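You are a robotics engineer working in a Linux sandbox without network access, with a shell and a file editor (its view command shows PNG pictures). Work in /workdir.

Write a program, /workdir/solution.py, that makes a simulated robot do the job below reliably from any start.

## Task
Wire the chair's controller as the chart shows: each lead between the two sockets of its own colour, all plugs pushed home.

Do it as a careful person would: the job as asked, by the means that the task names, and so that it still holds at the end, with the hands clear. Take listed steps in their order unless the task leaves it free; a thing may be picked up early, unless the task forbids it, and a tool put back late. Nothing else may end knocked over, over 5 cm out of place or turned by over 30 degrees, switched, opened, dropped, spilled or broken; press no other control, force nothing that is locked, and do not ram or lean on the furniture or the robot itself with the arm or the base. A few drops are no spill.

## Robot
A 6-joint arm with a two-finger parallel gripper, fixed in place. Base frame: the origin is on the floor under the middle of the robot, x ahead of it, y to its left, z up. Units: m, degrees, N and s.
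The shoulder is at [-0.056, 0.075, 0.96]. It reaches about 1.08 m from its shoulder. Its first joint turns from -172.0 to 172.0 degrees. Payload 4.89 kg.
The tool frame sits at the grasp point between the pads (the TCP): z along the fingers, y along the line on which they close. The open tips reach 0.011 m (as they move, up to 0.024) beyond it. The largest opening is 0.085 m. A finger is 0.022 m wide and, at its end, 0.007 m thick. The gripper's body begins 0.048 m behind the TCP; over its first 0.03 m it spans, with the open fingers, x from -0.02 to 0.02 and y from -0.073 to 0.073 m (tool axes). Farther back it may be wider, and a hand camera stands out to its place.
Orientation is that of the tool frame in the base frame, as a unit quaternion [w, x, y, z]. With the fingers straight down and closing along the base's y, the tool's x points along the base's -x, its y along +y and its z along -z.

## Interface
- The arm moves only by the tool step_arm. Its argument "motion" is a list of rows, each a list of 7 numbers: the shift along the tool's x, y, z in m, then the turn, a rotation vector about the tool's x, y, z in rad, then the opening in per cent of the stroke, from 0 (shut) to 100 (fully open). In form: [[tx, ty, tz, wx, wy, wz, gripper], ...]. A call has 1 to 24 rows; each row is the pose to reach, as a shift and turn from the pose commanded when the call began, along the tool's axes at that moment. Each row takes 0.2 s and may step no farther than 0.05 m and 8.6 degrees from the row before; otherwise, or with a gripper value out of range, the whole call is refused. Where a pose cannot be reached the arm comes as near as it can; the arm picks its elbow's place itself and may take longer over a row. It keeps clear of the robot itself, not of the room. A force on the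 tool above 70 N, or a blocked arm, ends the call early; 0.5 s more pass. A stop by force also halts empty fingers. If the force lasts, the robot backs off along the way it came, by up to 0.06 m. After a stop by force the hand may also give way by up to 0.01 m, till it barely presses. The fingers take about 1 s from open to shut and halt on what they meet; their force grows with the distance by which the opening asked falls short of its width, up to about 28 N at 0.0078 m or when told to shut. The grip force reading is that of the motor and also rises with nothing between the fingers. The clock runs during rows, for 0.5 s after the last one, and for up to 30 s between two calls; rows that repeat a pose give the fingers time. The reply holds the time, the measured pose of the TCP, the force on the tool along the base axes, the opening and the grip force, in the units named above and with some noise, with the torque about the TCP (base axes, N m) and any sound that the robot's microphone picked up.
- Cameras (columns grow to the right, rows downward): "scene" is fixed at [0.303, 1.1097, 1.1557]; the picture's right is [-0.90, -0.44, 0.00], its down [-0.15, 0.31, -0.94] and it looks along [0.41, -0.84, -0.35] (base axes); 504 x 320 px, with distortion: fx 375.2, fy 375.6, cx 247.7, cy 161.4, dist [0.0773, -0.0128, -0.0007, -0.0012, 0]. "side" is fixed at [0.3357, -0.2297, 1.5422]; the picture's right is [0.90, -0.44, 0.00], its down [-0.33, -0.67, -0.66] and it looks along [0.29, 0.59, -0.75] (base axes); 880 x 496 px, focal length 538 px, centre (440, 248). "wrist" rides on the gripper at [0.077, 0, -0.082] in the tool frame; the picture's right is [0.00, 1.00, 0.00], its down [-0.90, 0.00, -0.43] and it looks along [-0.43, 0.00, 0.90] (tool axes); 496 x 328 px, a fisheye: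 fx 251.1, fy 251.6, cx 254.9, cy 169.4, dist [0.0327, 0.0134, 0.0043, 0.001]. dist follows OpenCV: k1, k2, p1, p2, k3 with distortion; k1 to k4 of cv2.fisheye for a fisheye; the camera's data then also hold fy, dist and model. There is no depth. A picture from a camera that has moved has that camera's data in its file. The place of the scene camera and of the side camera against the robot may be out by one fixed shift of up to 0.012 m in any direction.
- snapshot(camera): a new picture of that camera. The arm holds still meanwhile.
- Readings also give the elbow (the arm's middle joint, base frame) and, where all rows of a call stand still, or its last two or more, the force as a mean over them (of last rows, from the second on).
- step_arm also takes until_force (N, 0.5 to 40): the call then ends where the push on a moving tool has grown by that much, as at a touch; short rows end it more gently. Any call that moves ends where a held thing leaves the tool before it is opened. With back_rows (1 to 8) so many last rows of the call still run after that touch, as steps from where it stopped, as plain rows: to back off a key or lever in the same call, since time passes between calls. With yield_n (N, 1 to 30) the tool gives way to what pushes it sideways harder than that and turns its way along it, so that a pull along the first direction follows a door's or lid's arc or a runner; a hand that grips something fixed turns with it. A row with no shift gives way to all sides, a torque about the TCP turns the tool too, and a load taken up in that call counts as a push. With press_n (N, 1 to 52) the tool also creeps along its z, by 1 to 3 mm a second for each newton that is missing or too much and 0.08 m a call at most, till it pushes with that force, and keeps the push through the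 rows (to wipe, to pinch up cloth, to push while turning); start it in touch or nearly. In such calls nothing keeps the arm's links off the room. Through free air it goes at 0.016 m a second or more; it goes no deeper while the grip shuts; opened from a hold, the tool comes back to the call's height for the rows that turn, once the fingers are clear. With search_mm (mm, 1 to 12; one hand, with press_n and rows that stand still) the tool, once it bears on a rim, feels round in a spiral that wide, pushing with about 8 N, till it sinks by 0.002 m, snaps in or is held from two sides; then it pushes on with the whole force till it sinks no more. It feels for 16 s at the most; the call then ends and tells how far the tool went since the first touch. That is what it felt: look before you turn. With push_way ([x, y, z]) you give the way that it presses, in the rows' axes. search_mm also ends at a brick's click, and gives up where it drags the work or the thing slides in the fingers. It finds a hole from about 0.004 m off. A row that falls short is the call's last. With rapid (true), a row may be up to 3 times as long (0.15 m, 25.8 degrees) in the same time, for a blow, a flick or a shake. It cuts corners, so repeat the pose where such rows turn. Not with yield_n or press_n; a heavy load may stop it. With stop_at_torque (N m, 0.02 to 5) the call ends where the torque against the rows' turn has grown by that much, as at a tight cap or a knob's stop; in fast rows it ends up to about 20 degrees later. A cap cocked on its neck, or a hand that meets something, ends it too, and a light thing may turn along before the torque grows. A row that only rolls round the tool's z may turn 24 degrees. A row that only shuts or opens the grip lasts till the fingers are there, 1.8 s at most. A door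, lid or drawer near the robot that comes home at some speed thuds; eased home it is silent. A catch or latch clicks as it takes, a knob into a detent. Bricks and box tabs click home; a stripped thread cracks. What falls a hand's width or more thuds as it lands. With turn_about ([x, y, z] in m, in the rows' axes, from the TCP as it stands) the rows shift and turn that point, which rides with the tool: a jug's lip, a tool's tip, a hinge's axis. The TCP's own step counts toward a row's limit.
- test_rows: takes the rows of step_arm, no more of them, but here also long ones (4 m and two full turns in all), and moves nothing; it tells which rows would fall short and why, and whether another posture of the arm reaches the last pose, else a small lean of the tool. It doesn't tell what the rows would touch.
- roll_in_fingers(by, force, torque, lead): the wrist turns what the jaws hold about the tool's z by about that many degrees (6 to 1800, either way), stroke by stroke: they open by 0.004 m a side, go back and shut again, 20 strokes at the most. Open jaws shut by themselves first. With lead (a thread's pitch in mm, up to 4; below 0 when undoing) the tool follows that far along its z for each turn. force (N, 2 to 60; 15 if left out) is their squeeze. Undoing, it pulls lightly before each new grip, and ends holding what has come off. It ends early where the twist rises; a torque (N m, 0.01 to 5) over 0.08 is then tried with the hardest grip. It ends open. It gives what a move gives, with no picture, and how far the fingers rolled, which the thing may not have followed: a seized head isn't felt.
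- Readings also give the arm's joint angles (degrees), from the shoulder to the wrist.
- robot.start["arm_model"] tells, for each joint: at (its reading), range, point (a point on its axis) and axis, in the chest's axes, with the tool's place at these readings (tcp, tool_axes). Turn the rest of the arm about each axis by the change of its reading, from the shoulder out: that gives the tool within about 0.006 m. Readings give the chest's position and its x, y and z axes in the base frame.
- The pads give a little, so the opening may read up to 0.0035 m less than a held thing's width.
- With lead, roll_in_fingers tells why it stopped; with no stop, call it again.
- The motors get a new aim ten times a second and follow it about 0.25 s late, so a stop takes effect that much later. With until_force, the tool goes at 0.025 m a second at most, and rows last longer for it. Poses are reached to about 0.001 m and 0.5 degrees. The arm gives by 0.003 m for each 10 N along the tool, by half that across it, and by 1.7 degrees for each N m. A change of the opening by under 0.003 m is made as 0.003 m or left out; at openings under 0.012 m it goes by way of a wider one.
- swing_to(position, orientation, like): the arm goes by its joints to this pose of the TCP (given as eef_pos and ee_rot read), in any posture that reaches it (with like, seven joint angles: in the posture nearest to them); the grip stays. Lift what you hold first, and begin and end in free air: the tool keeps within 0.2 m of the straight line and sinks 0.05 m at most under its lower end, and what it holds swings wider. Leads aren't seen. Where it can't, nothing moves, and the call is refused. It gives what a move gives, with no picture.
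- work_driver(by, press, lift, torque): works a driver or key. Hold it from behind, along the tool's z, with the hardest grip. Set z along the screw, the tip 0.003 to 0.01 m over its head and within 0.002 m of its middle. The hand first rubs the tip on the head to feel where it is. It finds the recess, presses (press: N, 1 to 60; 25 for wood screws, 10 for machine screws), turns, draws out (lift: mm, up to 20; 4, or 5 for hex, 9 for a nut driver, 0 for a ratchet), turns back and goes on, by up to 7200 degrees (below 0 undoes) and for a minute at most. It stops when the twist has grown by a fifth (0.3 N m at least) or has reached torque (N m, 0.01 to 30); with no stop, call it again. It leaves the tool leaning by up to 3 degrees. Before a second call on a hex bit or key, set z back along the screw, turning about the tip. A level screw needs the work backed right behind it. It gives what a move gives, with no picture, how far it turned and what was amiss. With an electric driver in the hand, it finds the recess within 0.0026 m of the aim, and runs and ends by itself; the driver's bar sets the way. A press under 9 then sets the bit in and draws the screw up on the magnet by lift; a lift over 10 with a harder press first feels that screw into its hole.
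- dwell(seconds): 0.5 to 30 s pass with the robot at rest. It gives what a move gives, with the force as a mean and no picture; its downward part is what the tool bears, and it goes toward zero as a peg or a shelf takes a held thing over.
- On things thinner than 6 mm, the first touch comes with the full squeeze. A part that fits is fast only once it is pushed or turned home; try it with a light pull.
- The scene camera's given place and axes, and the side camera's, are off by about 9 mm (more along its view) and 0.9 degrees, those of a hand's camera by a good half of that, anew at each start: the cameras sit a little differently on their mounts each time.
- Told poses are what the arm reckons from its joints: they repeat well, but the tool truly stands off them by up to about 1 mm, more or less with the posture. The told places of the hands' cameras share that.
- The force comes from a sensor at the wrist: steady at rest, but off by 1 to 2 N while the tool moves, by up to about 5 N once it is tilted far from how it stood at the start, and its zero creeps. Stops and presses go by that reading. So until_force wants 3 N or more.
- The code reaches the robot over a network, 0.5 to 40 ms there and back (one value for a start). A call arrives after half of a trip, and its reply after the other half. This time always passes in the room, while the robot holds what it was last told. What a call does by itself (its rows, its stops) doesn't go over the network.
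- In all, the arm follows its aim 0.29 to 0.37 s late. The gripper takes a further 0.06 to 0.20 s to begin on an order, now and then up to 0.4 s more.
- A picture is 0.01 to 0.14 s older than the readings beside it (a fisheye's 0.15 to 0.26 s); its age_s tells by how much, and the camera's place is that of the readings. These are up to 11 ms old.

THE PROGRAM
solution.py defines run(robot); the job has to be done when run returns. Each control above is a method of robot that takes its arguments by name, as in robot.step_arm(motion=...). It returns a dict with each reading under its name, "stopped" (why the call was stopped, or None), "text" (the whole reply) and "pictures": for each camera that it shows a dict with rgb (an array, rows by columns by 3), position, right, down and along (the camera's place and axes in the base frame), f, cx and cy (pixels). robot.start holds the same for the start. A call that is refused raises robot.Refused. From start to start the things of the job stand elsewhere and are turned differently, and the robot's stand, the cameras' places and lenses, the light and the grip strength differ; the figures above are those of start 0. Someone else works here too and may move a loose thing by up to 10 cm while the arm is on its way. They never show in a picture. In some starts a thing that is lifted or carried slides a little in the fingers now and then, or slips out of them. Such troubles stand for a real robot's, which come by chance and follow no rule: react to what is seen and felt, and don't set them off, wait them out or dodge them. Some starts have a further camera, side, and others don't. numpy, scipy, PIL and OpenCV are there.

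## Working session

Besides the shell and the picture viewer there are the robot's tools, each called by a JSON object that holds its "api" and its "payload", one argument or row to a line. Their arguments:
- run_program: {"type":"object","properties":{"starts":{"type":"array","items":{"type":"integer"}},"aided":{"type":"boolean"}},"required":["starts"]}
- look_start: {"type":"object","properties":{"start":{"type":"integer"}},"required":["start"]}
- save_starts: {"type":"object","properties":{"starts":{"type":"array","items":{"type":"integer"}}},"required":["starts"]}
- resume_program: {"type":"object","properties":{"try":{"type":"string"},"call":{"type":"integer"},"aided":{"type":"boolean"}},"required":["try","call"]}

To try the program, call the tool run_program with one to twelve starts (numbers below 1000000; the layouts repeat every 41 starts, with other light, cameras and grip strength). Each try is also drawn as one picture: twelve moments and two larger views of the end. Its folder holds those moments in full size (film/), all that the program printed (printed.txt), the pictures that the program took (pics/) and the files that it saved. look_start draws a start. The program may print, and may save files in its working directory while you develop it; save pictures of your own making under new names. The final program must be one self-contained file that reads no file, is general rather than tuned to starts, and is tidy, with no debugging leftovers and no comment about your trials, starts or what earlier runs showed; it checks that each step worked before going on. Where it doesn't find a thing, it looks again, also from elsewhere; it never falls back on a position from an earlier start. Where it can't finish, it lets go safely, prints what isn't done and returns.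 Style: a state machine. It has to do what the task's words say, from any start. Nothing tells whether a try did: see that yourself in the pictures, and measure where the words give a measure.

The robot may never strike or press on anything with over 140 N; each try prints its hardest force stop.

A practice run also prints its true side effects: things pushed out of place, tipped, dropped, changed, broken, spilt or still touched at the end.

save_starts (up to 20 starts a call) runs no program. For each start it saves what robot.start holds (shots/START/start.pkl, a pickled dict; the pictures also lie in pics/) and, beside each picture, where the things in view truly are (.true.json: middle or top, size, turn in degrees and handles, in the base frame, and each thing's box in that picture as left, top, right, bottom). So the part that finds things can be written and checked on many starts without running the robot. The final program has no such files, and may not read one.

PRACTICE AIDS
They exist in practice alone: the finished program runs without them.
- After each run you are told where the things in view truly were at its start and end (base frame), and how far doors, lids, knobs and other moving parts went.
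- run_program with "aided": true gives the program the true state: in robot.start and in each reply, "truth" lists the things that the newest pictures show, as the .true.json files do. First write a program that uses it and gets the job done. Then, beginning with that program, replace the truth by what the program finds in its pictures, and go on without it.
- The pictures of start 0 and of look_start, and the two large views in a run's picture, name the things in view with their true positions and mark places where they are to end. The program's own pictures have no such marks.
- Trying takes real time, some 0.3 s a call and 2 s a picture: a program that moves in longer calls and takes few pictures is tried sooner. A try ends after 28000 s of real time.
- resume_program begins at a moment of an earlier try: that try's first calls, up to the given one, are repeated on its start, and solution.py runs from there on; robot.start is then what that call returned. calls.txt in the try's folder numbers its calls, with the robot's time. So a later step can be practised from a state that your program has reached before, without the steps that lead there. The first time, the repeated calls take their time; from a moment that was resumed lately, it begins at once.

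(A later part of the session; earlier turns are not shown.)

```bash
cd /workdir && cat src/a_base.py src/b_view.py src/c_sockets.py
```

```text
"""Wire the chair's controller: plug every lead into the two sockets of its colour.

Only the wrist camera is used. The socket frames serve as landmarks that fix both the
sockets' places and the camera's true mount. Plugs are found by colour and located by
fitting a shape model. The job itself is the state machine in class Job.
"""
import itertools

import cv2
import numpy as np
from scipy import ndimage
from scipy.optimize import least_squares, linear_sum_assignment
from scipy.spatial.transform import Rotation

COLOURS = ('red', 'blue', 'yellow', 'green', 'white')
UP = np.array([0.0, 0.0, 1.0])

# The work, in metres.
BENCH_GUESS = 0.74            # rough height of the bench, for the first look only
SOCKET_HEIGHT = 0.0423        # socket axis over the bench
UNIT_HEIGHT = 0.085           # no unit stands taller over the bench
FRAME = (0.026, 0.022, 0.003)  # coloured frame round a socket: width, height, stroke
LABEL_FOOT = 0.0128           # where the label begins, over the socket's axis

# A plug, in its own axes: x toward the nose, y to its left, z up, from the middle of its length.
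BODY = np.array([[-0.020, -0.010, -0.007], [0.010, 0.010, 0.007]])
NOSE = np.array([[0.008, -0.007, -0.0045], [0.020, 0.007, 0.0045]])
ROUNDING = (0.0024, 0.0016)    # of the body's and the nose's edges
BOOT = np.array([[-0.020, 0.0045], [-0.030, 0.0031]])  # black cone behind the body: x, radius
CORD_RADIUS = 0.0024
PLUG_WIDTH = 0.020
PLUG_HEIGHT = 0.014
LYING = 0.007                 # height of its axis when it lies on the bench
SEATED = 0.010                # its middle stands this far before the front when it is home
NOSE_IN = 0.0088              # nearer to home than this, the nose is past the socket's rim
HOME_GAP = 0.0015             # a gap that the camera can tell from none
HOME_SKEW = 4                 # and such a skew, in degrees
CORD_LENGTH = 0.39            # from boot to boot

# The gripper, in metres.
STROKE = 0.085
FINGER_WIDTH = 0.022
FINGER_THICKNESS = 0.007
TIP_REACH = 0.0232            # of the nearly shut fingers beyond the TCP
WRIST_TURN = 160              # degrees that the hand may face to either side of the arm
SNAG = 4.5                    # force, in newtons, that tells of a lead caught on something


def unit(v):
    return v / (np.linalg.norm(v, axis=-1, keepdims=True) + 1e-12)


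def turn(axis, degrees):
    return Rotation.from_euler(axis, degrees, degrees=True).as_matrix()


def rotvec(R):
    return Rotation.from_matrix(R).as_rotvec()


def from_rotvec(w):
    return Rotation.from_rotvec(w).as_matrix()


def hand(heading, lean):
    """Tool axes with the fingers down, leaning forward; the camera is on the near side."""
    return turn('z', heading) @ turn('y', -lean) @ np.diag([-1.0, 1.0, -1.0])


def heading_of(direction):
    return float(np.degrees(np.arctan2(direction[1], direction[0])))




def wrapped(degrees):
    return (degrees + 180) % 360 - 180


def box_distance(points, box):
    """Distance of points from a box, less than zero inside it."""
    out = np.maximum(box[0] - points, points - box[1])
    return np.linalg.norm(np.maximum(out, 0), axis=-1) + np.minimum(out.max(-1), 0)


def grid(*runs):
    return np.array(list(itertools.product(*runs)), float)


# ---------------------------------------------------------------- pictures

def ramp(x, zero, one):
    return np.clip((x - zero) / (one - zero), 0, 1)


def colour_maps(image):
    """How well each pixel fits each lead's colour, black or the bench, judged against the bench's green."""
    pixels = image[::3, ::3].reshape(-1, 3)
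    red, green, blue = pixels.T
    bench = pixels[(green > 1.25 * red) & (green > 1.05 * blue) & (green > 50)]
    bench = np.median(bench, 0) if len(bench) > 200 else np.array([0.75, 1.35, 1.05]) * pixels.mean()
    logs = np.log((cv2.GaussianBlur(image, (0, 0), 0.7) + 3) / (bench + 3).astype(np.float32))
    u, v, light = logs[..., 0] - logs[..., 1], logs[..., 2] - logs[..., 1], logs[..., 1]
    grey = ramp(u, 0.2, 0.4) * ramp(u, 1.0, 0.8) * ramp(v, -0.12, 0.03) * ramp(v, 0.5, 0.35)
    drab = ramp(u, 0.0, 0.3) * ramp(u, 1.1, 0.85) * ramp(v, -0.3, -0.05) * ramp(v, 0.6, 0.4)
    return {'red': ramp(u, 0.8, 1.1) * ramp(v, -0.5, -0.25),
            'blue': ramp(v, 0.35, 0.55) * ramp(u, 0.6, 0.45),
            'yellow': ramp(v, -0.05, -0.35) * ramp(u, 0.25, 0.5) * ramp(u, 1.3, 1.1),
            'green': ramp(v, -0.07, -0.17) * ramp(u, 0.2, 0.03) * ramp(light, -1.7, -1.3),
            'white': grey * ramp(light, -0.6, -0.25),
            'black': drab * ramp(light, -0.1, -0.4),
            'shaded white': grey * ramp(light, -0.9, -0.6),
            'shaded black': drab * ramp(light, -0.55, -0.9),
            'bench': ramp(abs(u), 0.3, 0.2) * ramp(v, -0.13, -0.07) * ramp(v, 0.25, 0.15) * ramp(light, -0.9, -0.6)}


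class View:
    """One picture of the wrist camera with its fisheye model."""

    def __init__(self, picture, mount):
        self.image = np.asarray(picture['rgb'], np.float32)
        self.size = np.array(self.image.shape[1::-1])
        self.focal = np.array([picture['f'], picture['fy']])
        self.centre = np.array([picture['cx'], picture['cy']])
        self.dist = np.asarray(picture['dist'], float)
        u, _, vt = np.linalg.svd(np.array([picture[k] for k in ('right', 'down', 'along')]).T)
        self.told = np.array(picture['position'], float), u @ vt
        self.remount(mount)
        self.maps = colour_maps(self.image)

    def remount(self, mount):
        """Apply the camera's shift and turn on its mount, both in its own axes."""
        place, axes = self.told
        self.place, self.axes = place + axes @ mount[:3], axes @ from_rotvec(mount[3:])

    def project(self, points):
        q = (points - self.place) @ self.axes
        r = np.hypot(q[..., 0], q[..., 1]) + 1e-12
        angle = np.arctan2(r, q[..., 2])
        a2, k = angle * angle, self.dist
        bent = angle * (1 + a2 * (k[0] + a2 * (k[1] + a2 * (k[2] + a2 * k[3]))))
        return q[..., :2] * (bent / r)[..., None] * self.focal + self.centre

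    def inside(self, pixels, margin=1):
        return np.all((pixels >= margin) & (pixels <= self.size - 1 - margin), axis=-1)

    def sample(self, image, pixels, how=cv2.INTER_LINEAR):
        """Values of an image of this view at a two-dimensional array of pixels."""
        return cv2.remap(image, pixels.astype(np.float32), None, how, borderMode=cv2.BORDER_REPLICATE)

    def shows(self, colour, points):
        """How well the picture fits this colour at an array of points; 0 outside the picture."""
        pixels = self.project(points)
        flat = pixels.reshape(-1, pixels.shape[-2], 2)
        return self.sample(self.maps[colour], flat).reshape(pixels.shape[:-1]) * self.inside(pixels)


# ---------------------------------------------------------------- sockets

# Shares of red, green and blue in the frames' inks.
FRAME_INKS = {'red': (0.53, 0.26, 0.21), 'blue': (0.16, 0.31, 0.53), 'yellow': (0.45, 0.41, 0.14),
              'green': (0.21, 0.53, 0.26), 'white': (0.32, 0.35, 0.33)}


def socket_template(step, rim):
    """Zero-mean pattern of a socket's frame, and the band that it covers: the frame and a rim."""
    width, height, stroke = FRAME
    nu, nv = int((width / 2 + rim) / step) + 1, int((height / 2 + rim) / step) + 1
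    u, v = np.meshgrid(np.arange(-nu, nu + 1) * step, np.arange(-nv, nv + 1) * step)
    out = np.maximum(abs(u) - width / 2, abs(v) - height / 2)
    ink = np.clip((stroke / 2 - abs(out + stroke / 2)) / step + 0.5, 0, 1)
    ink = cv2.GaussianBlur(np.maximum(ink, 0.8 * (v > LABEL_FOOT)), (0, 0), 0.7)
    band = np.clip(np.minimum(rim - out, out + stroke + 0.0013) / step + 0.5, 0, 1)
    pattern = (ink - (ink * band).sum() / band.sum()) * band
    return (pattern / np.linalg.norm(pattern)).astype(np.float32), band.astype(np.float32)


def match_front(view, middle, across, spans, step, rim=0.004):
    """Match the socket's print on an upright plane, within +-spans of the point middle.

    Returns the contrast and the correlation for each place tried, and these places."""
    pattern, band = socket_template(step, rim)
    half_v, half_u = (n // 2 for n in pattern.shape)
    nu, nv = int(spans[0] / step) + half_u, int(spans[1] / step) + half_v
    u, v = np.meshgrid(np.arange(-nu, nu + 1) * step, np.arange(-nv, nv + 1) * step)
    points = middle + u[..., None] * across + v[..., None] * UP
    pixels = view.project(points)
    front = view.sample(view.image, pixels, cv2.INTER_CUBIC) - 100
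    front = 1.6 * front - front.mean(-1, keepdims=True)  # hue counts for more than brightness

    def correlate(image, kernel):
        return cv2.matchTemplate(np.ascontiguousarray(image), kernel, cv2.TM_CCORR)

    contrast = np.sqrt(sum(correlate(front[..., k], pattern) ** 2 for k in range(3)))
    spread = correlate((front ** 2).sum(-1), band) - sum(
        correlate(front[..., k], band) ** 2 for k in range(3)) / band.sum()
    whole = correlate(1 - view.inside(pixels).astype(np.float32), band) < 0.5
    score = whole * contrast / np.sqrt(np.maximum(spread, 0) + 30 * band.sum())
    return contrast, score, points[half_v:-half_v, half_u:-half_u]


def spot_sockets(view, height):
    """Rough places of all that looks like a socket at this height, the best first."""
    spots = []
    for ahead in np.arange(0.15, 0.62, 0.012):
        middle = np.array([view.place[0] + ahead, view.place[1], height])
        _, score, points = match_front(view, middle, np.array([0.0, 1.0, 0.0]),
                                       (min(1.7 * ahead, 0.65), 0.006), 0.0013)
        peaks = (score > 0.62) & (score == ndimage.maximum_filter(score, (21, 21)))
        spots += zip(score[peaks], points[peaks])
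    kept = []
    for score, point in sorted(spots, key=lambda s: -s[0]):
        point = view.place + (point - view.place) * (height - view.place[2]) / (point[2] - view.place[2])
        if all(np.linalg.norm(point - other) > 0.03 for _, other in kept):
            kept.append((score, point))
    return kept


def sockets_in_line(spots):
    """The places of those spots that make the best straight row facing the robot."""
    scores = np.array([s for s, _ in spots])
    points = np.array([p for _, p in spots]).reshape(-1, 3)
    best = np.zeros(len(spots), bool)
    for a, b in itertools.combinations(points[:12], 2):
        way = unit(b - a)
        near = abs((points - a) @ np.cross(way, UP)) < 0.008
        if abs(way[1]) > 0.85 and (scores[near] ** 3).sum() > (scores[best] ** 3).sum():
            best = near
    return points[best]


class Socket:
    """A socket, and how the work on it has gone so far."""

    def __init__(self, colour, place):
        self.colour, self.place = colour, place
        self.filled = False
        self.tries = 0        # setbacks of any kind
        self.doubts = 0       # close looks that did not find the plug where it was expected
        self.misses = 0       # grasps of the plug that were of no use
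        self.latched = 0      # firm pushes since it latched


class Row:
    """The upright front of the row of units and the sockets in it."""

    def __init__(self, places):
        self.places = places
        self.sockets = []
        self.align()

    def align(self):
        self.middle = self.places.mean(0)
        slope = np.polyfit(self.places[:, 1], self.places[:, 0], 1)[0]
        self.into = unit(np.array([1.0, -slope, 0.0]))
        self.across = np.cross(UP, self.into)
        self.heading = heading_of(self.into)
        self.axes = turn('z', self.heading)
        self.bench = self.middle[2] - SOCKET_HEIGHT

    def point(self, across=0.0, before=0.0, above=0.0):
        return self.middle + across * self.across - before * self.into + above * UP

    def before(self, points):
        """Distance of points in front of the units."""
        return (self.middle - points) @ self.into

    def along(self, points):
        return (points - self.middle) @ self.across

    def collect(self, views):
        """Take as sockets what these close views show of them, at the depth where they agree."""
        scores, eyes, sights, owners = [], [], [], []
        for k, view in enumerate(views):
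            spots = []
            for depth in np.arange(-0.03, 0.031, 0.01):
                middle = self.point(self.along(view.place), depth)
                _, score, points = match_front(view, middle, self.across, (0.17, 0.012), 0.001)
                peaks = (score > 0.6) & (score == ndimage.maximum_filter(score, (35, 35)))
                spots += zip(score[peaks], unit(points[peaks] - view.place))
            kept = []
            for score, sight in sorted(spots, key=lambda s: -s[0]):
                if all(np.linalg.norm(sight - other) > 0.1 for other in kept):
                    kept.append(sight)
                    scores.append(score), eyes.append(view.place), sights.append(sight), owners.append(k)
        if not scores:
            return False
        scores, eyes, sights, owners = map(np.array, (scores, eyes, sights, owners))

        def hits(depth):
            return eyes + sights * ((self.before(eyes) - depth) / (sights @ self.into))[:, None]

        def agreement(depth):
            gaps = np.linalg.norm(hits(depth)[:, None] - hits(depth), axis=-1)
            return (np.exp(-(gaps / 0.004) ** 2) * (owners[:, None] != owners)) @ scores ** 2

        depth = max(np.arange(-0.04, 0.04, 0.001), key=lambda d: agreement(d) @ scores ** 2)
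        merit, points = scores ** 2 + agreement(depth), hits(depth)
        level = np.median(points[np.argsort(-merit)[:9], 2])
        places = []
        for k in np.argsort(-merit):
            if abs(points[k, 2] - level) < 0.004 and all(np.linalg.norm(points[k] - p) > 0.03 for p in places):
                places.append(points[k])
        if len(places) < 2 * len(COLOURS):
            return False
        self.places = np.array(places)
        self.align()
        return True

    def find_frame(self, view, place, span):
        """The exact middle of a frame near this place, or None."""
        sight = place - view.place
        if np.linalg.norm(sight) > 0.3 or unit(sight) @ self.into < 0.5:
            return None
        step = 0.00025 if span < 0.004 else 0.0005
        contrast, score, points = match_front(view, place, self.across, (span, span), step, 0.0014)
        fit = contrast * (score > 0.9 * score.max())
        j, i = np.unravel_index(fit.argmax(), fit.shape)
        if score[j, i] < 0.6 or not (0 < j < fit.shape[0] - 1 and 0 < i < fit.shape[1] - 1):
            return None

        def vertex(a, b, c):
            return step * np.clip(0.5 * (a - c) / min(a + c - 2 * b, -1e-6), -1, 1)

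        return (points[j, i] + vertex(*contrast[j, i - 1:i + 2]) * self.across
                + vertex(*contrast[j - 1:j + 2, i]) * UP)

    def adjust(self, views, mount):
        """Fit the sockets' places and the camera's mount (changed in place) to all views.

        Returns the typical misfit in pixels."""
        for span in (0.012, 0.006, 0.002):
            found = [[self.find_frame(view, place, span) for place in self.places] for view in views]
            real = np.any([[f is not None for f in frames] for frames in found], axis=0)
            seen = []
            for view, frames in zip(views, found):
                frames = list(itertools.compress(frames, real))
                which = [k for k, f in enumerate(frames) if f is not None]
                if which:
                    seen.append((view, which, view.project(np.array([frames[k] for k in which]))))
            if len(seen) < 4 or real.sum() < 2 * len(COLOURS):
                return np.inf
            self.places = self.places[real]

            def misfit(x):
                places = x[6:].reshape(-1, 3)
                errors = []
                for view, which, pixels in seen:
                    view.remount(x[:6])
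                    errors.append((view.project(places[which]) - pixels).ravel())
                line = np.polyval(np.polyfit(places[:, 1], places[:, 0], 1), places[:, 1])
                return np.concatenate(errors + [(places[:, 0] - line) / 0.001, x[:3] / 0.02, x[3:6] / 0.03,
                                                (places[:, 2] - places[:, 2].mean()) / 0.001])

            fit = least_squares(misfit, np.r_[mount, self.places.ravel()], loss='soft_l1', f_scale=0.5,
                                x_scale=0.001, max_nfev=25)
            mount[:] = fit.x[:6]
            for view in views:
                view.remount(mount)
            self.places = fit.x[6:].reshape(-1, 3)
            self.align()
        return float(np.median(abs(fit.fun[:2 * sum(len(which) for _, which, _ in seen)])))

    def name_colours(self, views):
        """Give each colour the two sockets whose frames match it best; False if one is doubtful."""
        width, height, stroke = FRAME
        run = np.linspace(-0.007, 0.007, 8)[:, None]
        ring = np.concatenate([run * UP + side * (width - stroke) / 2 * self.across for side in (-1, 1)]
                              + [run * self.across + side * (height - stroke) / 2 * UP for side in (-1, 1)])
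        inks = []
        for place in self.places:
            near = sorted(views, key=lambda v: np.linalg.norm(v.place - place))
            view = next((v for v in near if self.find_frame(v, place, 0.002) is not None), near[0])
            inks.append(np.median(view.sample(view.image, view.project(place + ring[None]))[0], 0))
        shares = np.array(inks) / np.sum(inks, axis=1, keepdims=True)
        wanted = [colour for colour in COLOURS for _ in range(2)]
        misfit = np.linalg.norm(shares[:, None] - [FRAME_INKS[colour] for colour in wanted], axis=-1)
        chosen, named = linear_sum_assignment(misfit)
        self.sockets = [Socket(wanted[n], self.places[k]) for k, n in zip(chosen, named)]
        self.sockets.sort(key=lambda socket: self.along(socket.place))
        dbg('inks', misfit[chosen, named], [s.colour for s in self.sockets])  #D
        return misfit[chosen, named].max() < 0.17
```

```bash
cd /workdir && cat src/d_plugs.py
```

```text
# ---------------------------------------------------------------- plugs

def box_outline(box, radius, eye):
    """Points on the outline of a rounded box as seen from eye, and their outward normals."""
    inner = box + [[radius], [-radius]]
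    points, normals = [], []
    for a, i, j in itertools.product(range(3), (0, 1), (0, 1)):
        b, c = (a + 1) % 3, (a + 2) % 3
        sb, sc = 2 * i - 1, 2 * j - 1
        eb, ec = sb * (eye[b] - box[i, b]), sc * (eye[c] - box[j, c])
        if eb * ec < 0:
            normal = np.zeros(3)
            normal[[b, c]] = unit(np.array([sb * abs(ec), sc * abs(eb)]))
            edge = np.zeros((int((inner[1, a] - inner[0, a]) / 0.002) + 1, 3))
            edge[:, a] = np.linspace(inner[0, a] + 0.0005, inner[1, a] - 0.0005, len(edge))
            edge[:, [b, c]] = inner[i, b], inner[j, c]
            points.append(edge + radius * normal)
            normals.append(np.tile(normal, (len(edge), 1)))
    return np.concatenate(points), np.concatenate(normals)


def boot_outline(eye):
    """The same for the boot: its two flanks and the arcs where it meets the body and the cord."""
    ahead = np.array([1.0, 0.0, 0.0])
    near = unit(eye * [0, 1, 1])
    side = np.cross(ahead, near)
    points, normals = [], []
    for share, sign in itertools.product((0.15, 0.35, 0.55, 0.75), (-1, 1)):
        x, radius = BOOT[0] + share * (BOOT[1] - BOOT[0])
        points.append(x * ahead + sign * radius * side)
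        normals.append(sign * side)
    for (x, radius), way in ((BOOT[0], 1), ((BOOT[1, 0], CORD_RADIUS), -1)):
        for angle in (-0.6, -0.2, 0.2, 0.6):
            out = np.cos(angle) * near + np.sin(angle) * side
            points.append(x * ahead + radius * out)
            normal = unit(np.cross(np.cross(ahead, out), eye - points[-1]))
            normals.append(normal * way * np.sign(normal[0]))
    return np.array(points), np.array(normals)


def plug_outline(eye):
    """The visible outlines of body (part 0), nose (1) and boot (2), in the plug's axes."""
    outlines = [box_outline(BODY, ROUNDING[0], eye), box_outline(NOSE, ROUNDING[1], eye), boot_outline(eye)]
    points, normals = (np.concatenate(both) for both in zip(*outlines))
    parts = np.repeat(np.arange(3), [len(p) for p, _ in outlines])
    path = points + np.arange(0.0005, 0.035, 0.002)[:, None, None] * unit(eye - points)
    in_tail = (path[..., 0] < BOOT[0, 0]) & (np.hypot(path[..., 1], path[..., 2]) < BOOT[0, 1])
    hidden = ((box_distance(path, BODY) < 0) & (parts != 0) | (box_distance(path, NOSE) < 0) & (parts != 1)
              | in_tail & (parts != 2)).any(0)
    return points[~hidden], normals[~hidden], parts[~hidden]


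class Plug:
    """A plug's colour and pose, with the means to match that pose to pictures."""

    def __init__(self, colour, place, axes, where='loose'):
        self.colour, self.place, self.axes, self.where = colour, place, axes, where
        self.score = 0.0

    def moved(self, shift=0.0, change=np.eye(3)):
        return Plug(self.colour, self.place + shift, change @ self.axes, self.where)

    def points(self, own):
        """Points given in the plug's axes, in the base frame."""
        return self.place + own @ self.axes.T

    @property
    def heading(self):
        return heading_of(self.axes[:, 0])

    @property
    def roll(self):
        """About its length, in degrees; both faces are alike."""
        return wrapped(2 * np.degrees(np.arctan2(self.axes[2, 1], self.axes[2, 2]))) / 2

    @property
    def underside(self):
        """The height of its lowest edge."""
        return self.place[2] - abs(self.axes[2, 1:]) @ BODY[1, 1:]

    @property
    def other_colours(self):
        return [colour for colour in COLOURS if colour != self.colour]

    @property
    def inks(self):
        """The colour maps that show its body, nose and boot."""
        if self.where == 'held' and self.colour == 'white':
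            return 'shaded white', 'white', 'shaded black'
        return self.colour, 'white', 'black'

    def outline(self, view):
        """The outline in this view: offsets from the middle, normals (base frame) and parts."""
        points, normals, parts = plug_outline((view.place - self.place) @ self.axes)
        if self.where == 'held':        # the pads cover the flanks
            keep = (parts > 0) | (abs(normals[:, 0]) > 1e-6) | (points[:, 0] > 0.004)
        else:                           # a socket hides the nose and has the body's colour
            keep = (points[:, 0] < 0.007) | (self.where == 'loose')
        return points[keep] @ self.axes.T, normals[keep] @ self.axes.T, parts[keep]

    def likeness(self, view, shifts=np.zeros((1, 3))):
        """How much the view looks like this plug, from 0 to 1, for each of these shifts of it."""
        offsets, normals, parts = self.outline(view)
        places = (self.place + shifts)[:, None]
        core = grid((-0.012, -0.004, 0.004), (-0.005, 0, 0.005), (0.004,)) @ self.axes.T
        total, weights = 0.2 * view.shows(self.inks[0], places + core).mean(-1), 0.2
        for part, (ink, weight) in enumerate(zip(self.inks, (0.4, 0.22, 0.18))):
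            if (parts == part).sum() > 2:
                edge, out = places + offsets[parts == part], normals[parts == part]
                total += weight * (view.shows(ink, edge - 0.0013 * out) - view.shows(ink, edge + 0.002 * out)).mean(-1)
                weights += weight
        return total / weights

    def search(self, view, shifts, turns):
        """The best likeness among all these shifts and turns (base frame) of this plug."""
        best = self
        for k, change in enumerate(turns):
            scores = self.moved(change=change).likeness(view, shifts)
            if k == 0 or scores.max() > best.score:
                best = self.moved(shifts[scores.argmax()], change)
                best.score = scores.max()
        return best

    def edges(self, view, span):
        """For the outline's points: the rows of the fit, how far out the edge lies, and weights."""
        offsets, normals, parts = self.outline(view)
        pixel = np.linalg.norm(self.place - view.place) / view.focal[0]
        n = int(2 * span) + 5
        steps = np.arange(-n, n + 1) / 2
        points = (self.place + offsets)[:, None] + (steps * pixel)[:, None] * normals[:, None]
        colours = view.sample(view.image, view.project(points), cv2.INTER_CUBIC)
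        slope = np.linalg.norm(np.roll(colours, 1, 1) - np.roll(colours, -1, 1), axis=-1)
        ink = np.choose(parts[:, None], [view.shows(name, points) for name in self.inks])
        merit = (slope / (slope + 0.06 * np.linalg.norm(colours, axis=-1) + 3) * np.roll(ink, 3, 1)
                 * (1 - 0.8 * np.roll(ink, -4, 1)) * (slope >= ndimage.maximum_filter1d(slope, 3)))
        k = (merit * np.exp(-0.5 * (steps / span) ** 2))[:, 5:-5].argmax(1) + 5
        each = np.arange(len(k))
        a, b, c = (slope[each, k + d] for d in (-1, 0, 1))
        found = steps[k] + np.clip(0.25 * (a - c) / np.minimum(a + c - 2 * b, -1e-6), -0.25, 0.25)
        return np.c_[normals, np.cross(offsets, normals)] / pixel, found, merit[each, k]

    def fit(self, views, prior, spread):
        """Fit the outline to the views' edges; spread tells how far (m and degrees, in its
        own axes) the pose is expected to lie from that of prior."""
        plug = self
        spread = np.r_[spread[:3], np.radians(spread[3:])]
        stiff = np.kron(np.eye(2), prior.axes.T) / spread[:, None]
        for span in (3.5, 2.5, 2.0, 1.5):
            rows, found, merit = (np.concatenate(x) for x in zip(*(plug.edges(view, span) for view in views)))
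            astray = stiff @ np.r_[prior.place - plug.place, rotvec(prior.axes @ plug.axes.T)]
            step = np.zeros(6)
            for scale in (span, span / 2, 0.7):
                weights = 0.5 * merit / (1 + ((found - rows @ step) / scale) ** 2)
                step = np.linalg.solve(rows.T * weights @ rows + stiff.T @ stiff,
                                       rows.T * weights @ found + stiff.T @ astray)
            plug = plug.moved(step[:3], from_rotvec(step[3:]))
        plug.score = plug.likeness(views[0])[0]
        return plug


RECOGNISED = 0.4              # likeness from which a plug counts as seen

# How far a plug may be from where it is expected: m along and degrees about its own axes.
ON_BENCH = np.array([0.02, 0.02, 0.001, 3, 3, 40])
ON_CORDS = np.array([0.01, 0.01, 0.005, 15, 15, 20])
ON_EDGE = np.array([0.01, 0.003, 0.003, 10, 3, 20])
HELD_FAST = np.array([0.0006, 0.003, 0.0006, 1, 5, 1])
COCKED = np.array([0.001, 0.003, 0.001, 8, 3, 1])
SLID = np.array([0.005, 0.003, 0.005, 1, 15, 1])
IN_SOCKET = np.array([0.005, 0.001, 0.0005, 2, 3, 3])


def plugs_in_view(view, row, colours):
    """All that looks like a plug of these colours lying on the bench in a view from above."""
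    cell = 0.0015
    along, before = np.meshgrid(row.along(view.place) + np.arange(-0.3, 0.3, cell), np.arange(0.004, 0.45, cell))
    points = row.point(along[..., None], before[..., None], LYING - SOCKET_HEIGHT)
    found = []
    for colour in colours:
        mass = cv2.GaussianBlur(view.shows(colour, points), (0, 0), 0.005 / cell)
        peaks = (mass > 0.55) & (mass == ndimage.maximum_filter(mass, 15))
        for place in points[peaks][np.argsort(-mass[peaks])[:8]]:
            plug = Plug(colour, place, row.axes).search(
                view, grid(*[np.arange(-0.012, 0.013, 0.003)] * 2, (0,)), [turn('z', a) for a in range(0, 360, 15)])
            if plug.score > 0.3:
                found.append(plug.fit([view], plug, ON_BENCH))
    return found


def find_plugs(views, row):
    """The plugs that lie on the bench: for each empty socket one at the most, the clearest first."""
    wanted = [socket.colour for socket in row.sockets if not socket.filled]
    found = [plug for view in views for plug in plugs_in_view(view, row, sorted(set(wanted)))]
    plugs = []
    for plug in sorted(found, key=lambda p: -p.score):
        if (plug.score > RECOGNISED and plug.colour in wanted and row.before(plug.place) > 0.012
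                and all(np.linalg.norm(plug.place - p.place) > 0.018 for p in plugs)):
            plugs.append(plug)
            wanted.remove(plug.colour)
    return plugs


def locate_rolled(flat, view, row, roll):
    """A plug that was fitted as lying flat, fitted again as standing on an edge with about this roll."""
    plug = Plug(flat.colour, flat.place, turn('z', flat.heading) @ turn('x', roll))
    sight = flat.place - view.place
    plug = plug.moved(sight * (row.bench - plug.underside) / sight[2])
    shifts = grid(np.arange(-0.004, 0.005, 0.002), np.arange(-0.002, 0.003, 0.001), (0,)) @ turn('z', flat.heading).T
    plug = plug.search(view, shifts, [turn('z', a) for a in (-6, 0, 6)])
    return plug.fit([view], plug, ON_EDGE)


def locate_loose(plug, close, others, row):
    """The exact pose of a plug from a close view, with its height from the other views; or None."""
    shifts = grid(np.arange(-0.016, 0.021, 0.002), np.arange(-0.01, 0.011, 0.002), (0,)) @ turn('z', plug.heading).T
    seen = plug.search(close, shifts, [turn('z', a) for a in (-20, -10, 0, 10, 20)])
    seen = seen.fit([close], seen, ON_BENCH)
    rolled = max((locate_rolled(seen, close, row, roll) for roll in (-55, -30, 30, 55, 90)), key=lambda p: p.score)
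    if abs(rolled.roll) > 20 and rolled.score > max(seen.score + 0.08, 0.7):
        return rolled
    if seen.score < RECOGNISED:
        return None
    other = max(others, key=lambda view: plug.likeness(view)[0])
    sights = unit(np.array([seen.place - close.place, other.place - plug.place]))
    steps = np.linalg.lstsq(sights.T, plug.place - seen.place, rcond=None)[0]
    crossing = seen.moved(steps[0] * sights[0])
    if (np.linalg.norm(steps @ sights + seen.place - plug.place) < 0.003
            and crossing.place[2] > row.bench + LYING + 0.002):
        raised = crossing.fit([close, other], crossing, ON_CORDS)
        if raised.score > seen.score - 0.02:
            return raised
    return seen


def locate_held(expected, view, width):
    """The pose of the plug in the fingers, or None. It may have slid and tipped; a wide grip holds it cocked."""
    shifts = grid(np.arange(-0.012, 0.013, 0.0015), (-0.0015, 0, 0.0015), (-0.003, 0, 0.003)) @ expected.axes.T
    tips = [from_rotvec(angle * expected.axes[:, 1]) for angle in np.arange(-0.7, 0.71, 0.1)]
    slid = expected.search(view, shifts, tips).fit([view], expected, SLID)
    across_sight = np.cross(unit(expected.place - view.place), expected.axes[:, 1])
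    if abs((slid.place - expected.place) @ across_sight) < 0.0008 and slid.axes[:, 0] @ expected.axes[:, 0] > 0.997:
        slid = slid.fit([view], expected, HELD_FAST)
    stayed = expected.fit([view], expected, HELD_FAST)
    seen = slid if slid.score > stayed.score + 0.03 else stayed
    if width > PLUG_WIDTH + 0.00025:
        seen = seen.fit([view], seen, COCKED)
    return seen if seen.score > RECOGNISED else None


def seated_plug(socket, row, skew=0):
    """The plug of this socket when it is home, or skewed about its nose by so many degrees."""
    axes = turn('z', row.heading + skew)
    nose = socket.place + (NOSE[1, 0] - SEATED) * row.into
    return Plug(socket.colour, nose - NOSE[1, 0] * axes[:, 0], axes, 'seated')


def locate_seated(socket, view, row):
    """The plug that sticks in this socket, whether home or not; or None."""
    shifts = np.arange(-0.001, 0.013, 0.001)[:, None] * -row.into
    guesses = [seated_plug(socket, row, skew).search(view, shifts, [np.eye(3)]) for skew in (0, -7, 7)]
    straight, *skewed = (guess.fit([view], guess, IN_SOCKET) for guess in guesses)
    seen = max([straight] + [plug for plug in skewed if plug.score > straight.score + 0.05], key=lambda p: p.score)
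    return seen if seen.score > RECOGNISED else None


def cord_maps(view, row, plugs):
    """For each colour, where a view allows a cord of it and where it positively shows one."""
    shown = np.stack([view.maps[colour] for colour in COLOURS], -1)
    plain = ndimage.minimum_filter(shown, (3, 3, 1))
    allowed = np.maximum(shown, 1 - np.maximum(plain.max(-1), view.maps['bench'])[..., None])
    white = COLOURS.index('white')
    shown[..., white] *= 1 - ndimage.maximum_filter(view.maps['red'], 7)  # red blurs into green as grey

    def area(points):
        corners = np.clip(view.project(points), -9999, 9999).round().astype(np.int32)
        return cv2.fillPoly(np.zeros(shown.shape[:2], np.uint8), [corners], 1)

    for plug in plugs:
        for box, ink in ((BODY, COLOURS.index(plug.colour)), (NOSE, white)):
            corners = plug.points(grid(*(box + [[-0.0015], [0.0015]]).T))
            hull = cv2.convexHull(view.project(corners).astype(np.float32), returnPoints=False)
            shown[..., ink] *= 1 - area(corners[hull.ravel()])
    t = np.linspace(0, 2 * np.pi, 200)[:, None]
    bench = row.point(row.along(view.place) + 0.5 * np.cos(t), 0.006 + 0.5 * np.maximum(np.sin(t), 0), -SOCKET_HEIGHT)
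    return allowed, shown * area(bench)[..., None]


def cord_shown(colour, points, views):
    """How well the views that take in these points agree on a cord of this colour there."""
    seen = sum(view.inside(view.project(points)) for view in views)
    return sum(view.shows(colour, points) for view in views) / np.maximum(seen, 1)


LINK = 0.005                  # step along a cord


def trace_cord(plug, length, views, row):
    """Follow the cord from the plug's boot for this length, by a beam search; its points, a link apart."""
    paths, scores = plug.points(np.array([[[BOOT[1, 0] + LINK, 0, 0], [BOOT[1, 0], 0, 0]]])), np.zeros(1)
    bends = np.radians(grid(range(-16, 17, 4), range(-12, 13, 4)))
    lowest = row.bench + CORD_RADIUS
    for _ in range(round(length / LINK)):
        way = unit(paths[:, -1:] - paths[:, -2:-1])
        side = unit(np.cross(UP, way))
        steps = unit(way + bends[:, :1] * side + bends[:, 1:] * np.cross(way, side))
        ends = paths[:, -1:] + LINK * steps
        ends[..., 2] = np.maximum(ends[..., 2], lowest)
        shown = np.mean([cord_shown(plug.colour, ends + off * side, views) for off in (-0.0015, 0, 0.0015)], 0)
        shown -= 0.7 * cord_shown('bench', ends, views)
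        totals = (scores[:, None] + shown - 3 * (bends ** 2).sum(1) - 5 * (ends[..., 2] - lowest)).ravel()
        ends, steps = ends.reshape(-1, 3), steps.reshape(-1, 3)
        order = np.argsort(-totals)[:8000]
        _, distinct = np.unique(np.c_[ends[order] / 0.002, steps[order] / 0.18].round(), axis=0, return_index=True)
        best = order[np.sort(distinct)[:400]]
        paths, scores = np.concatenate([paths[best // len(bends)], ends[best, None]], 1), totals[best]
    return paths[0, 1:]


def plug_at_end(colour, cord):
    """The plug as it would sit on the first point of this cord."""
    ahead = unit(cord[0] - cord[4])
    left = unit(np.cross(UP, ahead))
    return Plug(colour, cord[0] - BOOT[1, 0] * ahead, np.array([ahead, left, np.cross(ahead, left)]).T)
```

```bash
cd /workdir && cat src/e_grasp.py src/f_arm.py
```

```text
# ---------------------------------------------------------------- choosing a grasp

PICK_OPENING = 0.028
CORD_OPENING = 0.016
LEANS = (20, 14, 26, 32, 37, 41)            # of the fingers toward the plug's nose; the first is preferred
LOW = np.arange(CORD_RADIUS, 0.013, 0.003)  # heights at which a cord lies on the bench
ALOFT = np.arange(0.015, 0.05, 0.003)       # and at which it lies on a plug or hangs over it
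CANT = 28                                   # the most that the hand rolls with a plug, in degrees
HOIST = 0.07                                # how high a plug is lifted by its cord
BLOCKED = 3.0                               # cost from which a grasp is not tried
CAMERA = np.array([0.077, 0.0, -0.082])     # in the tool's axes


def hand_points(opening):
    """Points that outline the fingers, the knuckles and the camera, in the tool's axes."""
    points = []
    for z, inner, outer, deep in ((TIP_REACH, 0.0, FINGER_THICKNESS, 0.011), (0.012, 0.0, 0.008, 0.011),
                                  (0.0, 0.0, 0.009, 0.011), (-0.012, 0.0, 0.014, 0.013),
                                  (-0.024, 0.0, 0.032, 0.018), (-0.036, 0.01, 0.043, 0.02),
                                  (-0.05, 0.01, 0.052, 0.02), (-0.07, 0.01, 0.056, 0.02)):
        points += [(x, side * (opening / 2 + y), z) for x in (-deep, 0, deep) for side in (-1, 1)
                   for y in (inner, outer)]
    return np.concatenate([points, CAMERA + 0.02 * np.concatenate([np.eye(3), -np.eye(3)])])


class Grasp:
    """A pose of the open hand round a plug or cord, with the fingertips at a given height."""

    def __init__(self, middle, axes, floor, opening):
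        self.axes, self.opening = axes, opening
        drop = FINGER_WIDTH / 2 * abs(axes[2, 0]) + (opening / 2 + FINGER_THICKNESS) * abs(axes[2, 1])
        self.tip = np.array([*middle[:2], floor + drop])
        self.place = self.tip - TIP_REACH * axes[:, 2]
        self.up = unit(UP - axes[2, 1] * axes[:, 1])  # the way down to it lies in the fingers' plane
        self.cost = 0.0
        self.to_plug = None   # for a cord: where the plug will lie, from the fingertips


class Hold:
    """Where a plug sits in the fingers."""

    def __init__(self, plug, place, axes):
        self.colour = plug.colour
        self.offset, self.axes = (plug.place - place) @ axes, axes.T @ plug.axes

    def centred(self):
        """The same once the shutting fingers have brought the plug in line with them."""
        ahead = unit(self.axes[:, 0] * [1, 0, 1])
        self.offset = self.offset * [1, 0, 1]
        self.axes = np.array([ahead, [0, 1, 0], np.cross(ahead, [0, 1, 0])]).T
        return self

    def plug(self, place, axes):
        return Plug(self.colour, place + axes @ self.offset, axes @ self.axes, 'held')

    def tool_pose(self, place, axes):
        """The tool's pose that puts the plug at this pose."""
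        tool_axes = axes @ self.axes.T
        return place - tool_axes @ self.offset, tool_axes


class Scene:
    """The bench as last seen; judges where the hand can go."""

    def __init__(self, row, reach, views):
        self.row, self.reach = row, reach
        self.plugs = find_plugs(views, row)
        self.seated = [seated_plug(socket, row) for socket in row.sockets if socket.filled]
        self.views, self.maps = [], []
        for view in views:
            self.add(view)

    def add(self, view):
        self.views.append(view)
        self.maps.append(cord_maps(view, self.row, self.plugs + self.seated))

    def crowding(self, points, colours):
        """How surely a cord is at each point: one view must show it and all must allow it."""
        wanted = [COLOURS.index(colour) for colour in colours]
        allowed, shown = 1.0, 0.0
        for view, maps in zip(self.views, self.maps):
            pixels = view.project(points)
            inside = view.inside(pixels)[..., None]
            if inside.any():
                allows, shows = (view.sample(image, pixels, cv2.INTER_NEAREST)[..., wanted] for image in maps)
                allowed, shown = np.minimum(allowed, np.where(inside, allows, 1)), np.maximum(shown, shows * inside)
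        return (np.minimum(allowed, shown) * np.ones(points.shape[:-1] + (1,))).max(-1)

    def clearance(self, grasp, target):
        """Least gap between the hand, on its way down to a grasp, and the units and other plugs."""
        row = self.row
        points = grasp.place + hand_points(grasp.opening) @ grasp.axes.T
        gaps = [np.maximum(row.before(points), points[:, 2] - row.bench - UNIT_HEIGHT).min() - 0.003,
                points[-6:, 2].min() - row.bench - 0.005]
        swept = points + np.arange(0, 0.06, 0.006)[:, None, None] * grasp.up
        whole = BODY + [[-0.01, 0, 0], [0.01, 0, 0]]
        for other in self.plugs + self.seated:
            if np.linalg.norm(other.place - grasp.place) < 0.17 and np.linalg.norm(other.place - target.place) > 0.015:
                gaps.append(box_distance((swept - other.place) @ other.axes, whole).min())
        return min(gaps)

    def cords_at(self, middle, heading, xs, ys, heights, colours=COLOURS):
        """The area, in square centimetres, that cords at these heights cover of a patch of the bench."""
        cells = grid(np.arange(*xs, 0.002), np.arange(*ys, 0.002), (0,)) @ turn('z', heading).T
        points = [*middle[:2], self.row.bench] + cells + np.array(heights)[:, None, None] * UP
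        return 0.04 * ramp(self.crowding(points, colours).max(0), 0.4, 0.8).sum()

    def cords_round(self, plug, along):
        """How much cord lies on the bench where the fingers would stand, and how much above it."""
        xs, flanks = (along - 0.012, along + 0.012), ((-0.023, -0.011), (0.013, 0.025))
        low = sum(self.cords_at(plug.place, plug.heading, xs, ys, LOW) for ys in flanks)
        high = sum(self.cords_at(plug.place, plug.heading, xs, ys, ALOFT) for ys in flanks)
        return low, high + self.cords_at(plug.place, plug.heading, xs, (-0.010, 0.011), ALOFT, plug.other_colours)

    def fit_for(self, hold, socket, spare=0.018):
        """Whether a plug held like this can be pushed home, with so much reach to spare."""
        place, axes = hold.tool_pose(socket.place - SEATED * self.row.into, self.row.axes)
        points = place + hand_points(PLUG_WIDTH) @ axes.T
        return (self.reach.spare(place, axes) > spare
                and self.row.before(points[points[:, 2] < self.row.bench + UNIT_HEIGHT]).min() > 0.001)

    def plug_grasp(self, plug, socket):
        """The plainest grasp of a plug that is clear, within reach and fit for its socket; or None."""
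        best = None
        pitch = turn('y', -np.degrees(np.arcsin(plug.axes[2, 0])))
        cant = np.clip(0.7 * plug.roll, -CANT, CANT) * (20 < abs(plug.roll) < 65)  # toward a plug on its edge
        for along, penalty in ((-0.005, 0.0), (-0.009, 0.2), (-0.013, 0.6)):
            low, high = self.cords_round(plug, along)
            rise = 0.0055 if low > 0.08 else 0.0012
            floor = self.row.bench + 0.0005 if cant else max(plug.underside + 0.0012, self.row.bench + rise)
            for lean, yaw, roll in itertools.product(LEANS, (0, -12, 12, -24, 24), (0, -10, 10, -18, 18)):
                cost = (penalty + 0.3 * (low > 0.08) + BLOCKED * min(high / 0.25, 1.5)
                        + abs(lean - 20) / 30 + abs(yaw) / 20 + abs(roll) / 10)
                if best and cost >= best.cost:
                    continue
                axes = turn('z', plug.heading + yaw) @ turn('x', cant + roll) @ pitch @ hand(0, lean)
                opening = PICK_OPENING + 0.00045 * abs(yaw) + 0.00025 * abs(roll)
                grasp = Grasp(plug.place + along * plug.axes[:, 0], axes, floor, opening)
                if (self.reach.spare(grasp.place, axes) > 0.004
                        and self.fit_for(Hold(plug, grasp.place, axes).centred(), socket)):
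                    grasp.cost = cost + max(0.003 - self.clearance(grasp, plug), 0) / 0.001
                    grasp.info = dict(cant=round(float(cant)), along=along, lean=lean, yaw=yaw, roll=roll, low=round(float(low), 2), high=round(float(high), 2))  #D
                    if not best or grasp.cost < best.cost:
                        best = grasp
        return best

    def cord_grasp(self, plug, cord, tries):
        """A clear grasp of the cord near its plug, farther back the more tries have failed; or None."""
        row, best = self.row, None
        patch = grid(np.arange(-0.012, 0.013, 0.003), np.arange(-0.008, 0.009, 0.002), (0,))
        for k in range(2, 25):
            point, ahead = cord[k], unit(cord[k - 2] - cord[k + 2])
            if abs(ahead[2]) > 0.75 or cord_shown(plug.colour, cord[None, k:k + 3], self.views).mean() < 0.5:
                continue
            heading, floor = heading_of(ahead), max(row.bench + 0.0006, point[2] - 0.014)
            heights = floor - row.bench + np.r_[LOW, ALOFT]
            beside = sum(self.cords_at(point, heading, (-0.013, 0.013), ys, heights)
                         for ys in ((-0.017, -0.005), (0.007, 0.019)))
            between = sum(cord_shown(colour, point + patch[None] @ turn('z', heading).T, self.views).mean()
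                          for colour in plug.other_colours if colour != 'white')
            between += 0.3 * self.cords_at(point, heading, (-0.013, 0.013), (-0.005, 0.006), heights,
                                           plug.other_colours)
            for lean, back in itertools.product((10, 0, 20, 30), (0, 180)):
                grasp = Grasp(point, hand(heading + back, lean), floor, CORD_OPENING)
                facing = abs(wrapped(heading + back - row.heading))
                room = self.clearance(grasp, plug)
                if self.reach.spare(grasp.place, grasp.axes) > 0.004 and facing < 120 and room > -0.003:
                    grasp.cost = (4 * beside + 40 * between + abs(k - 3 - 4 * (tries % 3)) / 8 + abs(lean - 10) / 40
                                  + facing / 200 + max(0.003 - room, 0) / 0.001)
                    grasp.to_plug = (k * LINK - BOOT[1, 0]) * unit(ahead * [1, 1, 0])
                    grasp.info = dict(k=k, lean=lean, back=back, z=round(float(point[2] - row.bench), 3), cords=round(float(beside), 2), between=round(float(between), 3))  #D
                    if not best or grasp.cost < best.cost:
                        best = grasp
        return best

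    def way_out(self, plug, grasp):
        """The hand's poses that take a plug, held by its cord, to where the fingers have room round it.

        The plug is hoisted nose down, so that other cords slide off it, and laid down farther back;
        one that points away from the units is turned toward them."""
        row = self.row
        anchors = [s.place for s in row.sockets if s.colour == plug.colour and s.filled]
        heading = heading_of(grasp.to_plug)
        facing = wrapped(heading - row.heading)
        left = turn('z', heading)[:, 1]

        def landing(move):
            return Grasp(grasp.tip + move[:3], turn('z', move[3]) @ grasp.axes, row.bench + 0.005, CORD_OPENING)

        def cost(move):
            shift, down = move[:3], landing(move)
            there = Plug(plug.colour, down.tip + turn('z', move[3]) @ grasp.to_plug, turn('z', heading + move[3]))
            low, high = self.cords_round(there, -0.005)
            near = [np.linalg.norm(p.place - there.place) for p in self.plugs if p is not plug]
            return (10 * high + 1.5 * low + 10 * np.linalg.norm(shift) + 8 * abs(shift @ left)
                    + max(abs(facing + move[3]) - 60, 0) / 10 + abs(move[3]) / 60
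                    + 100 * max(0.055 - min(near, default=1), 0)
                    + 100 * max(0.075 - row.before(there.place), row.before(there.place) - 0.23, 0)
                    + 100 * sum(max(np.linalg.norm(a - there.place) - 0.3, 0) for a in anchors)
                    + 500 * max(0.003 - self.clearance(down, plug), 0)
                    + 200 * max(0.01 - self.reach.spare(down.place, down.axes), 0))

        turns = [0] if abs(facing) < 60 else -np.sign(facing) * np.array([0, 35, 70])
        moves = grid((-0.04, -0.055, -0.07, -0.09, -0.11), np.arange(-0.06, 0.061, 0.015), (0,), turns)
        moves[:, :3] = moves[:, :3] @ turn('z', row.heading + np.clip(facing, -60, 60)).T
        move = min(moves, key=cost)
        dbg('way out', move)  #D
        way = []
        for share, height, tipped in ((0.3, HOIST, 0.5), (0.7, HOIST, 0.5)):
            for tip in np.linspace(tipped, -0.3, 9):
                axes = turn('z', share * move[3]) @ from_rotvec(tip * left) @ grasp.axes
                up = Grasp(grasp.tip + share * move[:3], axes, max(grasp.tip[2], row.bench + height), 0.0)
                if self.reach.spare(up.place, axes) > 0.01:
                    break
            way.append(up)
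        return [(pose.place, pose.axes) for pose in way + [landing(move)]]

    def way_over(self, plug, grasp):
        """The hand's pose that tips a plug, gripped where it lies on its side, past its balance."""
        tipped = [from_rotvec(roll * plug.axes[:, 0]) @ grasp.axes for roll in (-0.85, 0.85)]
        poses = [Grasp(grasp.tip, axes, self.row.bench + 0.012, PICK_OPENING) for axes in tipped]
        pose = max(poses, key=lambda p: min(self.reach.spare(p.place, p.axes), self.clearance(p, plug)))
        return pose.place, pose.axes


def cover_cost(sockets, plugs, row):
    """How badly a lead that hangs between these two sockets would lie in the way of these plugs."""
    a, b = (row.along(socket.place) for socket in sockets)
    half = abs(b - a) / 2
    deep = np.sqrt(max(2 * (0.975 * CORD_LENGTH / np.pi) ** 2 - half ** 2, 0))
    t = np.linspace(0, np.pi, 40)
    along = np.r_[a, b, (a + b) / 2 + half * np.cos(t) * (1 + 0.25 * np.sin(t))]
    before = np.r_[0.02, 0.02, 0.04 + 0.9 * deep * np.sin(t)]
    cost = 0.0
    for plug in plugs:
        gap = np.hypot(along - row.along(plug.place), before - row.before(plug.place))
        cost += (np.exp(-(gap / 0.035) ** 2) * np.where(before < 0.09, 2, 1)).max()
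    return cost


def next_colours(plugs, row):
    """The unfinished colours, in the order that leaves the fewest plugs under finished leads."""
    sockets = {c: [s for s in row.sockets if s.colour == c] for c in COLOURS}
    left = [c for c in COLOURS if not all(s.filled for s in sockets[c])]
    costs = {(a, b): cover_cost(sockets[a], [p for p in plugs if p.colour == b], row) for a in left for b in left}
    order = min(itertools.permutations(left), key=lambda o: sum(costs[pair] for pair in itertools.combinations(o, 2)))
    return sorted(order, key=lambda c: not any(s.filled for s in sockets[c]))


# ---------------------------------------------------------------- the arm

class Reach:
    """How far the arm is from full stretch, worked out from its joint axes."""

    def __init__(self, start):
        model = start['arm_model']
        points = np.array(model['point']) + start['chest position']
        axes = np.array(model['axis'])
        tcp, along = np.array(model['tcp']) + start['chest position'], np.array(model['tool_axes'][2])
        normal = axes[1]

        def in_plane(v):
            return np.linalg.norm(v - (v @ normal) * normal)

        wrist = points[5] + ((points[6] - points[5]) @ axes[5]) * axes[5]
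        self.base = np.array([*points[0][:2], points[1][2]])
        self.stretch = in_plane(points[3] - points[1]) + in_plane(points[4] - points[3])
        self.tool = (tcp - wrist) @ along
        self.aside = (wrist - self.base) @ normal
        self.link = (wrist - points[4]) @ unit(np.cross(along, normal))

    def facing(self, place, axes):
        """The hand's heading and its part that the wrist has to make; neither jumps within the wrist's range."""
        bearing = heading_of(place - self.base)
        wrist = wrapped(heading_of(axes[:, 1]) - 90 - bearing)
        return bearing + wrist, wrist

    def spare(self, place, axes):
        """By how many metres the arm could stretch further at this pose of the tool; less than 0 if out of reach."""
        if abs(self.facing(place, axes)[1]) > WRIST_TURN:
            return -1.0
        wrist = place - self.tool * axes[:, 2] - self.base
        radius = max(np.hypot(wrist[0], wrist[1]), abs(self.aside))
        angle = np.arctan2(wrist[1], wrist[0]) - np.arcsin(self.aside / radius)
        normal = np.array([-np.sin(angle), np.cos(angle), 0.0])
        end = wrist - self.aside * normal - self.link * unit(np.cross(axes[:, 2], normal))
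        return self.stretch - np.linalg.norm(end)


class Arm:
    """Moves the tool to poses given in the base frame and keeps the newest readings."""

    def __init__(self, robot):
        self.robot = robot
        self.reach = Reach(robot.start)
        self.mount = np.zeros(6)
        self.opening = STROKE
        self.snapped = False  # a plug was heard to latch
        self.tugged = False   # a lead caught on something, or a plug was heard to pop out
        self.note(robot.start)

    def note(self, reply):
        self.reply = reply
        self.place = np.array(reply['eef_pos'], float)
        w, x, y, z = reply['ee_rot']
        self.axes = Rotation.from_quat([x, y, z, w]).as_matrix()
        self.force = np.array(reply.get('mean force', reply['contact_force']), float)
        self.width = reply['gripper_width']
        self.stopped = reply['stopped']
        for line in reply['text'].splitlines():
            if line.startswith('heard'):
                self.snapped = 'pop' not in line and (self.snapped or 'snap' in line)
                self.tugged |= 'pop' in line

    def send(self, poses, **options):
        """One call through these poses, each a place and axes in the base frame; whether the last was reached."""
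        grip = 100 * self.opening / STROKE
        rows = [[*map(float, (place - self.place) @ self.axes),
                 *map(float, rotvec(self.axes.T @ axes)), grip] for place, axes in poses]
        self.note(self.robot.step_arm(motion=rows, **options))
        log_move(self, poses[-1], options)  #D
        place, axes = poses[-1]
        return (not self.stopped and np.linalg.norm(place - self.place) < 0.006
                and np.linalg.norm(rotvec(self.axes.T @ axes)) < 0.07)

    def swing(self, place, axes):
        """By how many degrees the hand turns about the vertical on its way to a pose: never through the back."""
        return self.reach.facing(place, axes)[0] - self.reach.facing(self.place, self.axes)[0]

    def halfway(self, place, axes):
        """The pose midway to this one."""
        half = turn('z', self.swing(place, axes) / 2)
        tilt = rotvec((half @ half @ self.axes).T @ axes)
        return (self.place + place) / 2, half @ self.axes @ from_rotvec(tilt / 2)

    def move(self, place, axes=None, step=0.045, rest=1, **options):
        """Go straight to a pose, easing in and out; False if the robot stopped short."""
        axes = self.axes if axes is None else axes
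        shift, twist = place - self.place, rotvec(axes @ self.axes.T)
        rows = int(max(np.linalg.norm(shift) / step, np.linalg.norm(twist) / 0.14)) + 1
        if rows > 20 or abs(self.swing(place, axes)) > 120:
            return (self.move(*self.halfway(place, axes), step, 0, **options)
                    and self.move(place, axes, step, rest, **options))
        shares = np.cumsum([0.5] + [1.0] * (rows - 1) + [0.5] + [0.0] * rest) / rows
        return self.send([(self.place + s * shift, from_rotvec(s * twist) @ self.axes) for s in shares], **options)

    def tow(self, place, axes):
        """Take a lead to a pose; False if it catches on the way.

        The force reading drifts as the hand turns, so a wide turn is made in parts."""
        if np.linalg.norm(rotvec(axes @ self.axes.T)) > 0.3:
            return self.tow(*self.halfway(place, axes)) and self.tow(place, axes)
        free = self.move(place, axes, rest=0, until_force=SNAG)
        self.tugged |= not free
        return free

    def shift(self, by, **options):
        return self.move(self.place + by, **options)

    @property
    def tip(self):
        return self.place + TIP_REACH * self.axes[:, 2]

    def within_reach(self, place, heading, lean):
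        """This pose for looking, leaning further forward if the arm is too short for it."""
        while lean < 45 and self.reach.spare(place, hand(heading, lean)) < 0.01:
            lean += 3
        return place, hand(heading, lean)

    def travel(self, place, axes, height):
        """Go to a pose with the fingertips no lower than this height on the way across."""
        if self.tip[2] < height - 0.005 and not self.shift((height - self.tip[2]) * UP, rest=0):
            return False
        rise = height - (place + TIP_REACH * axes[:, 2])[2]
        return (rise < 0.005 or self.move(place + rise * UP, axes, rest=0)) and self.move(place, axes)

    def grip(self, opening):
        self.opening = opening
        return self.send([(self.place, self.axes)] * 3)

    def look(self):
        reply = self.robot.snapshot(camera='wrist')
        log_look(self, reply, caller())  #D
        return View(reply['pictures']['wrist'], self.mount)
```

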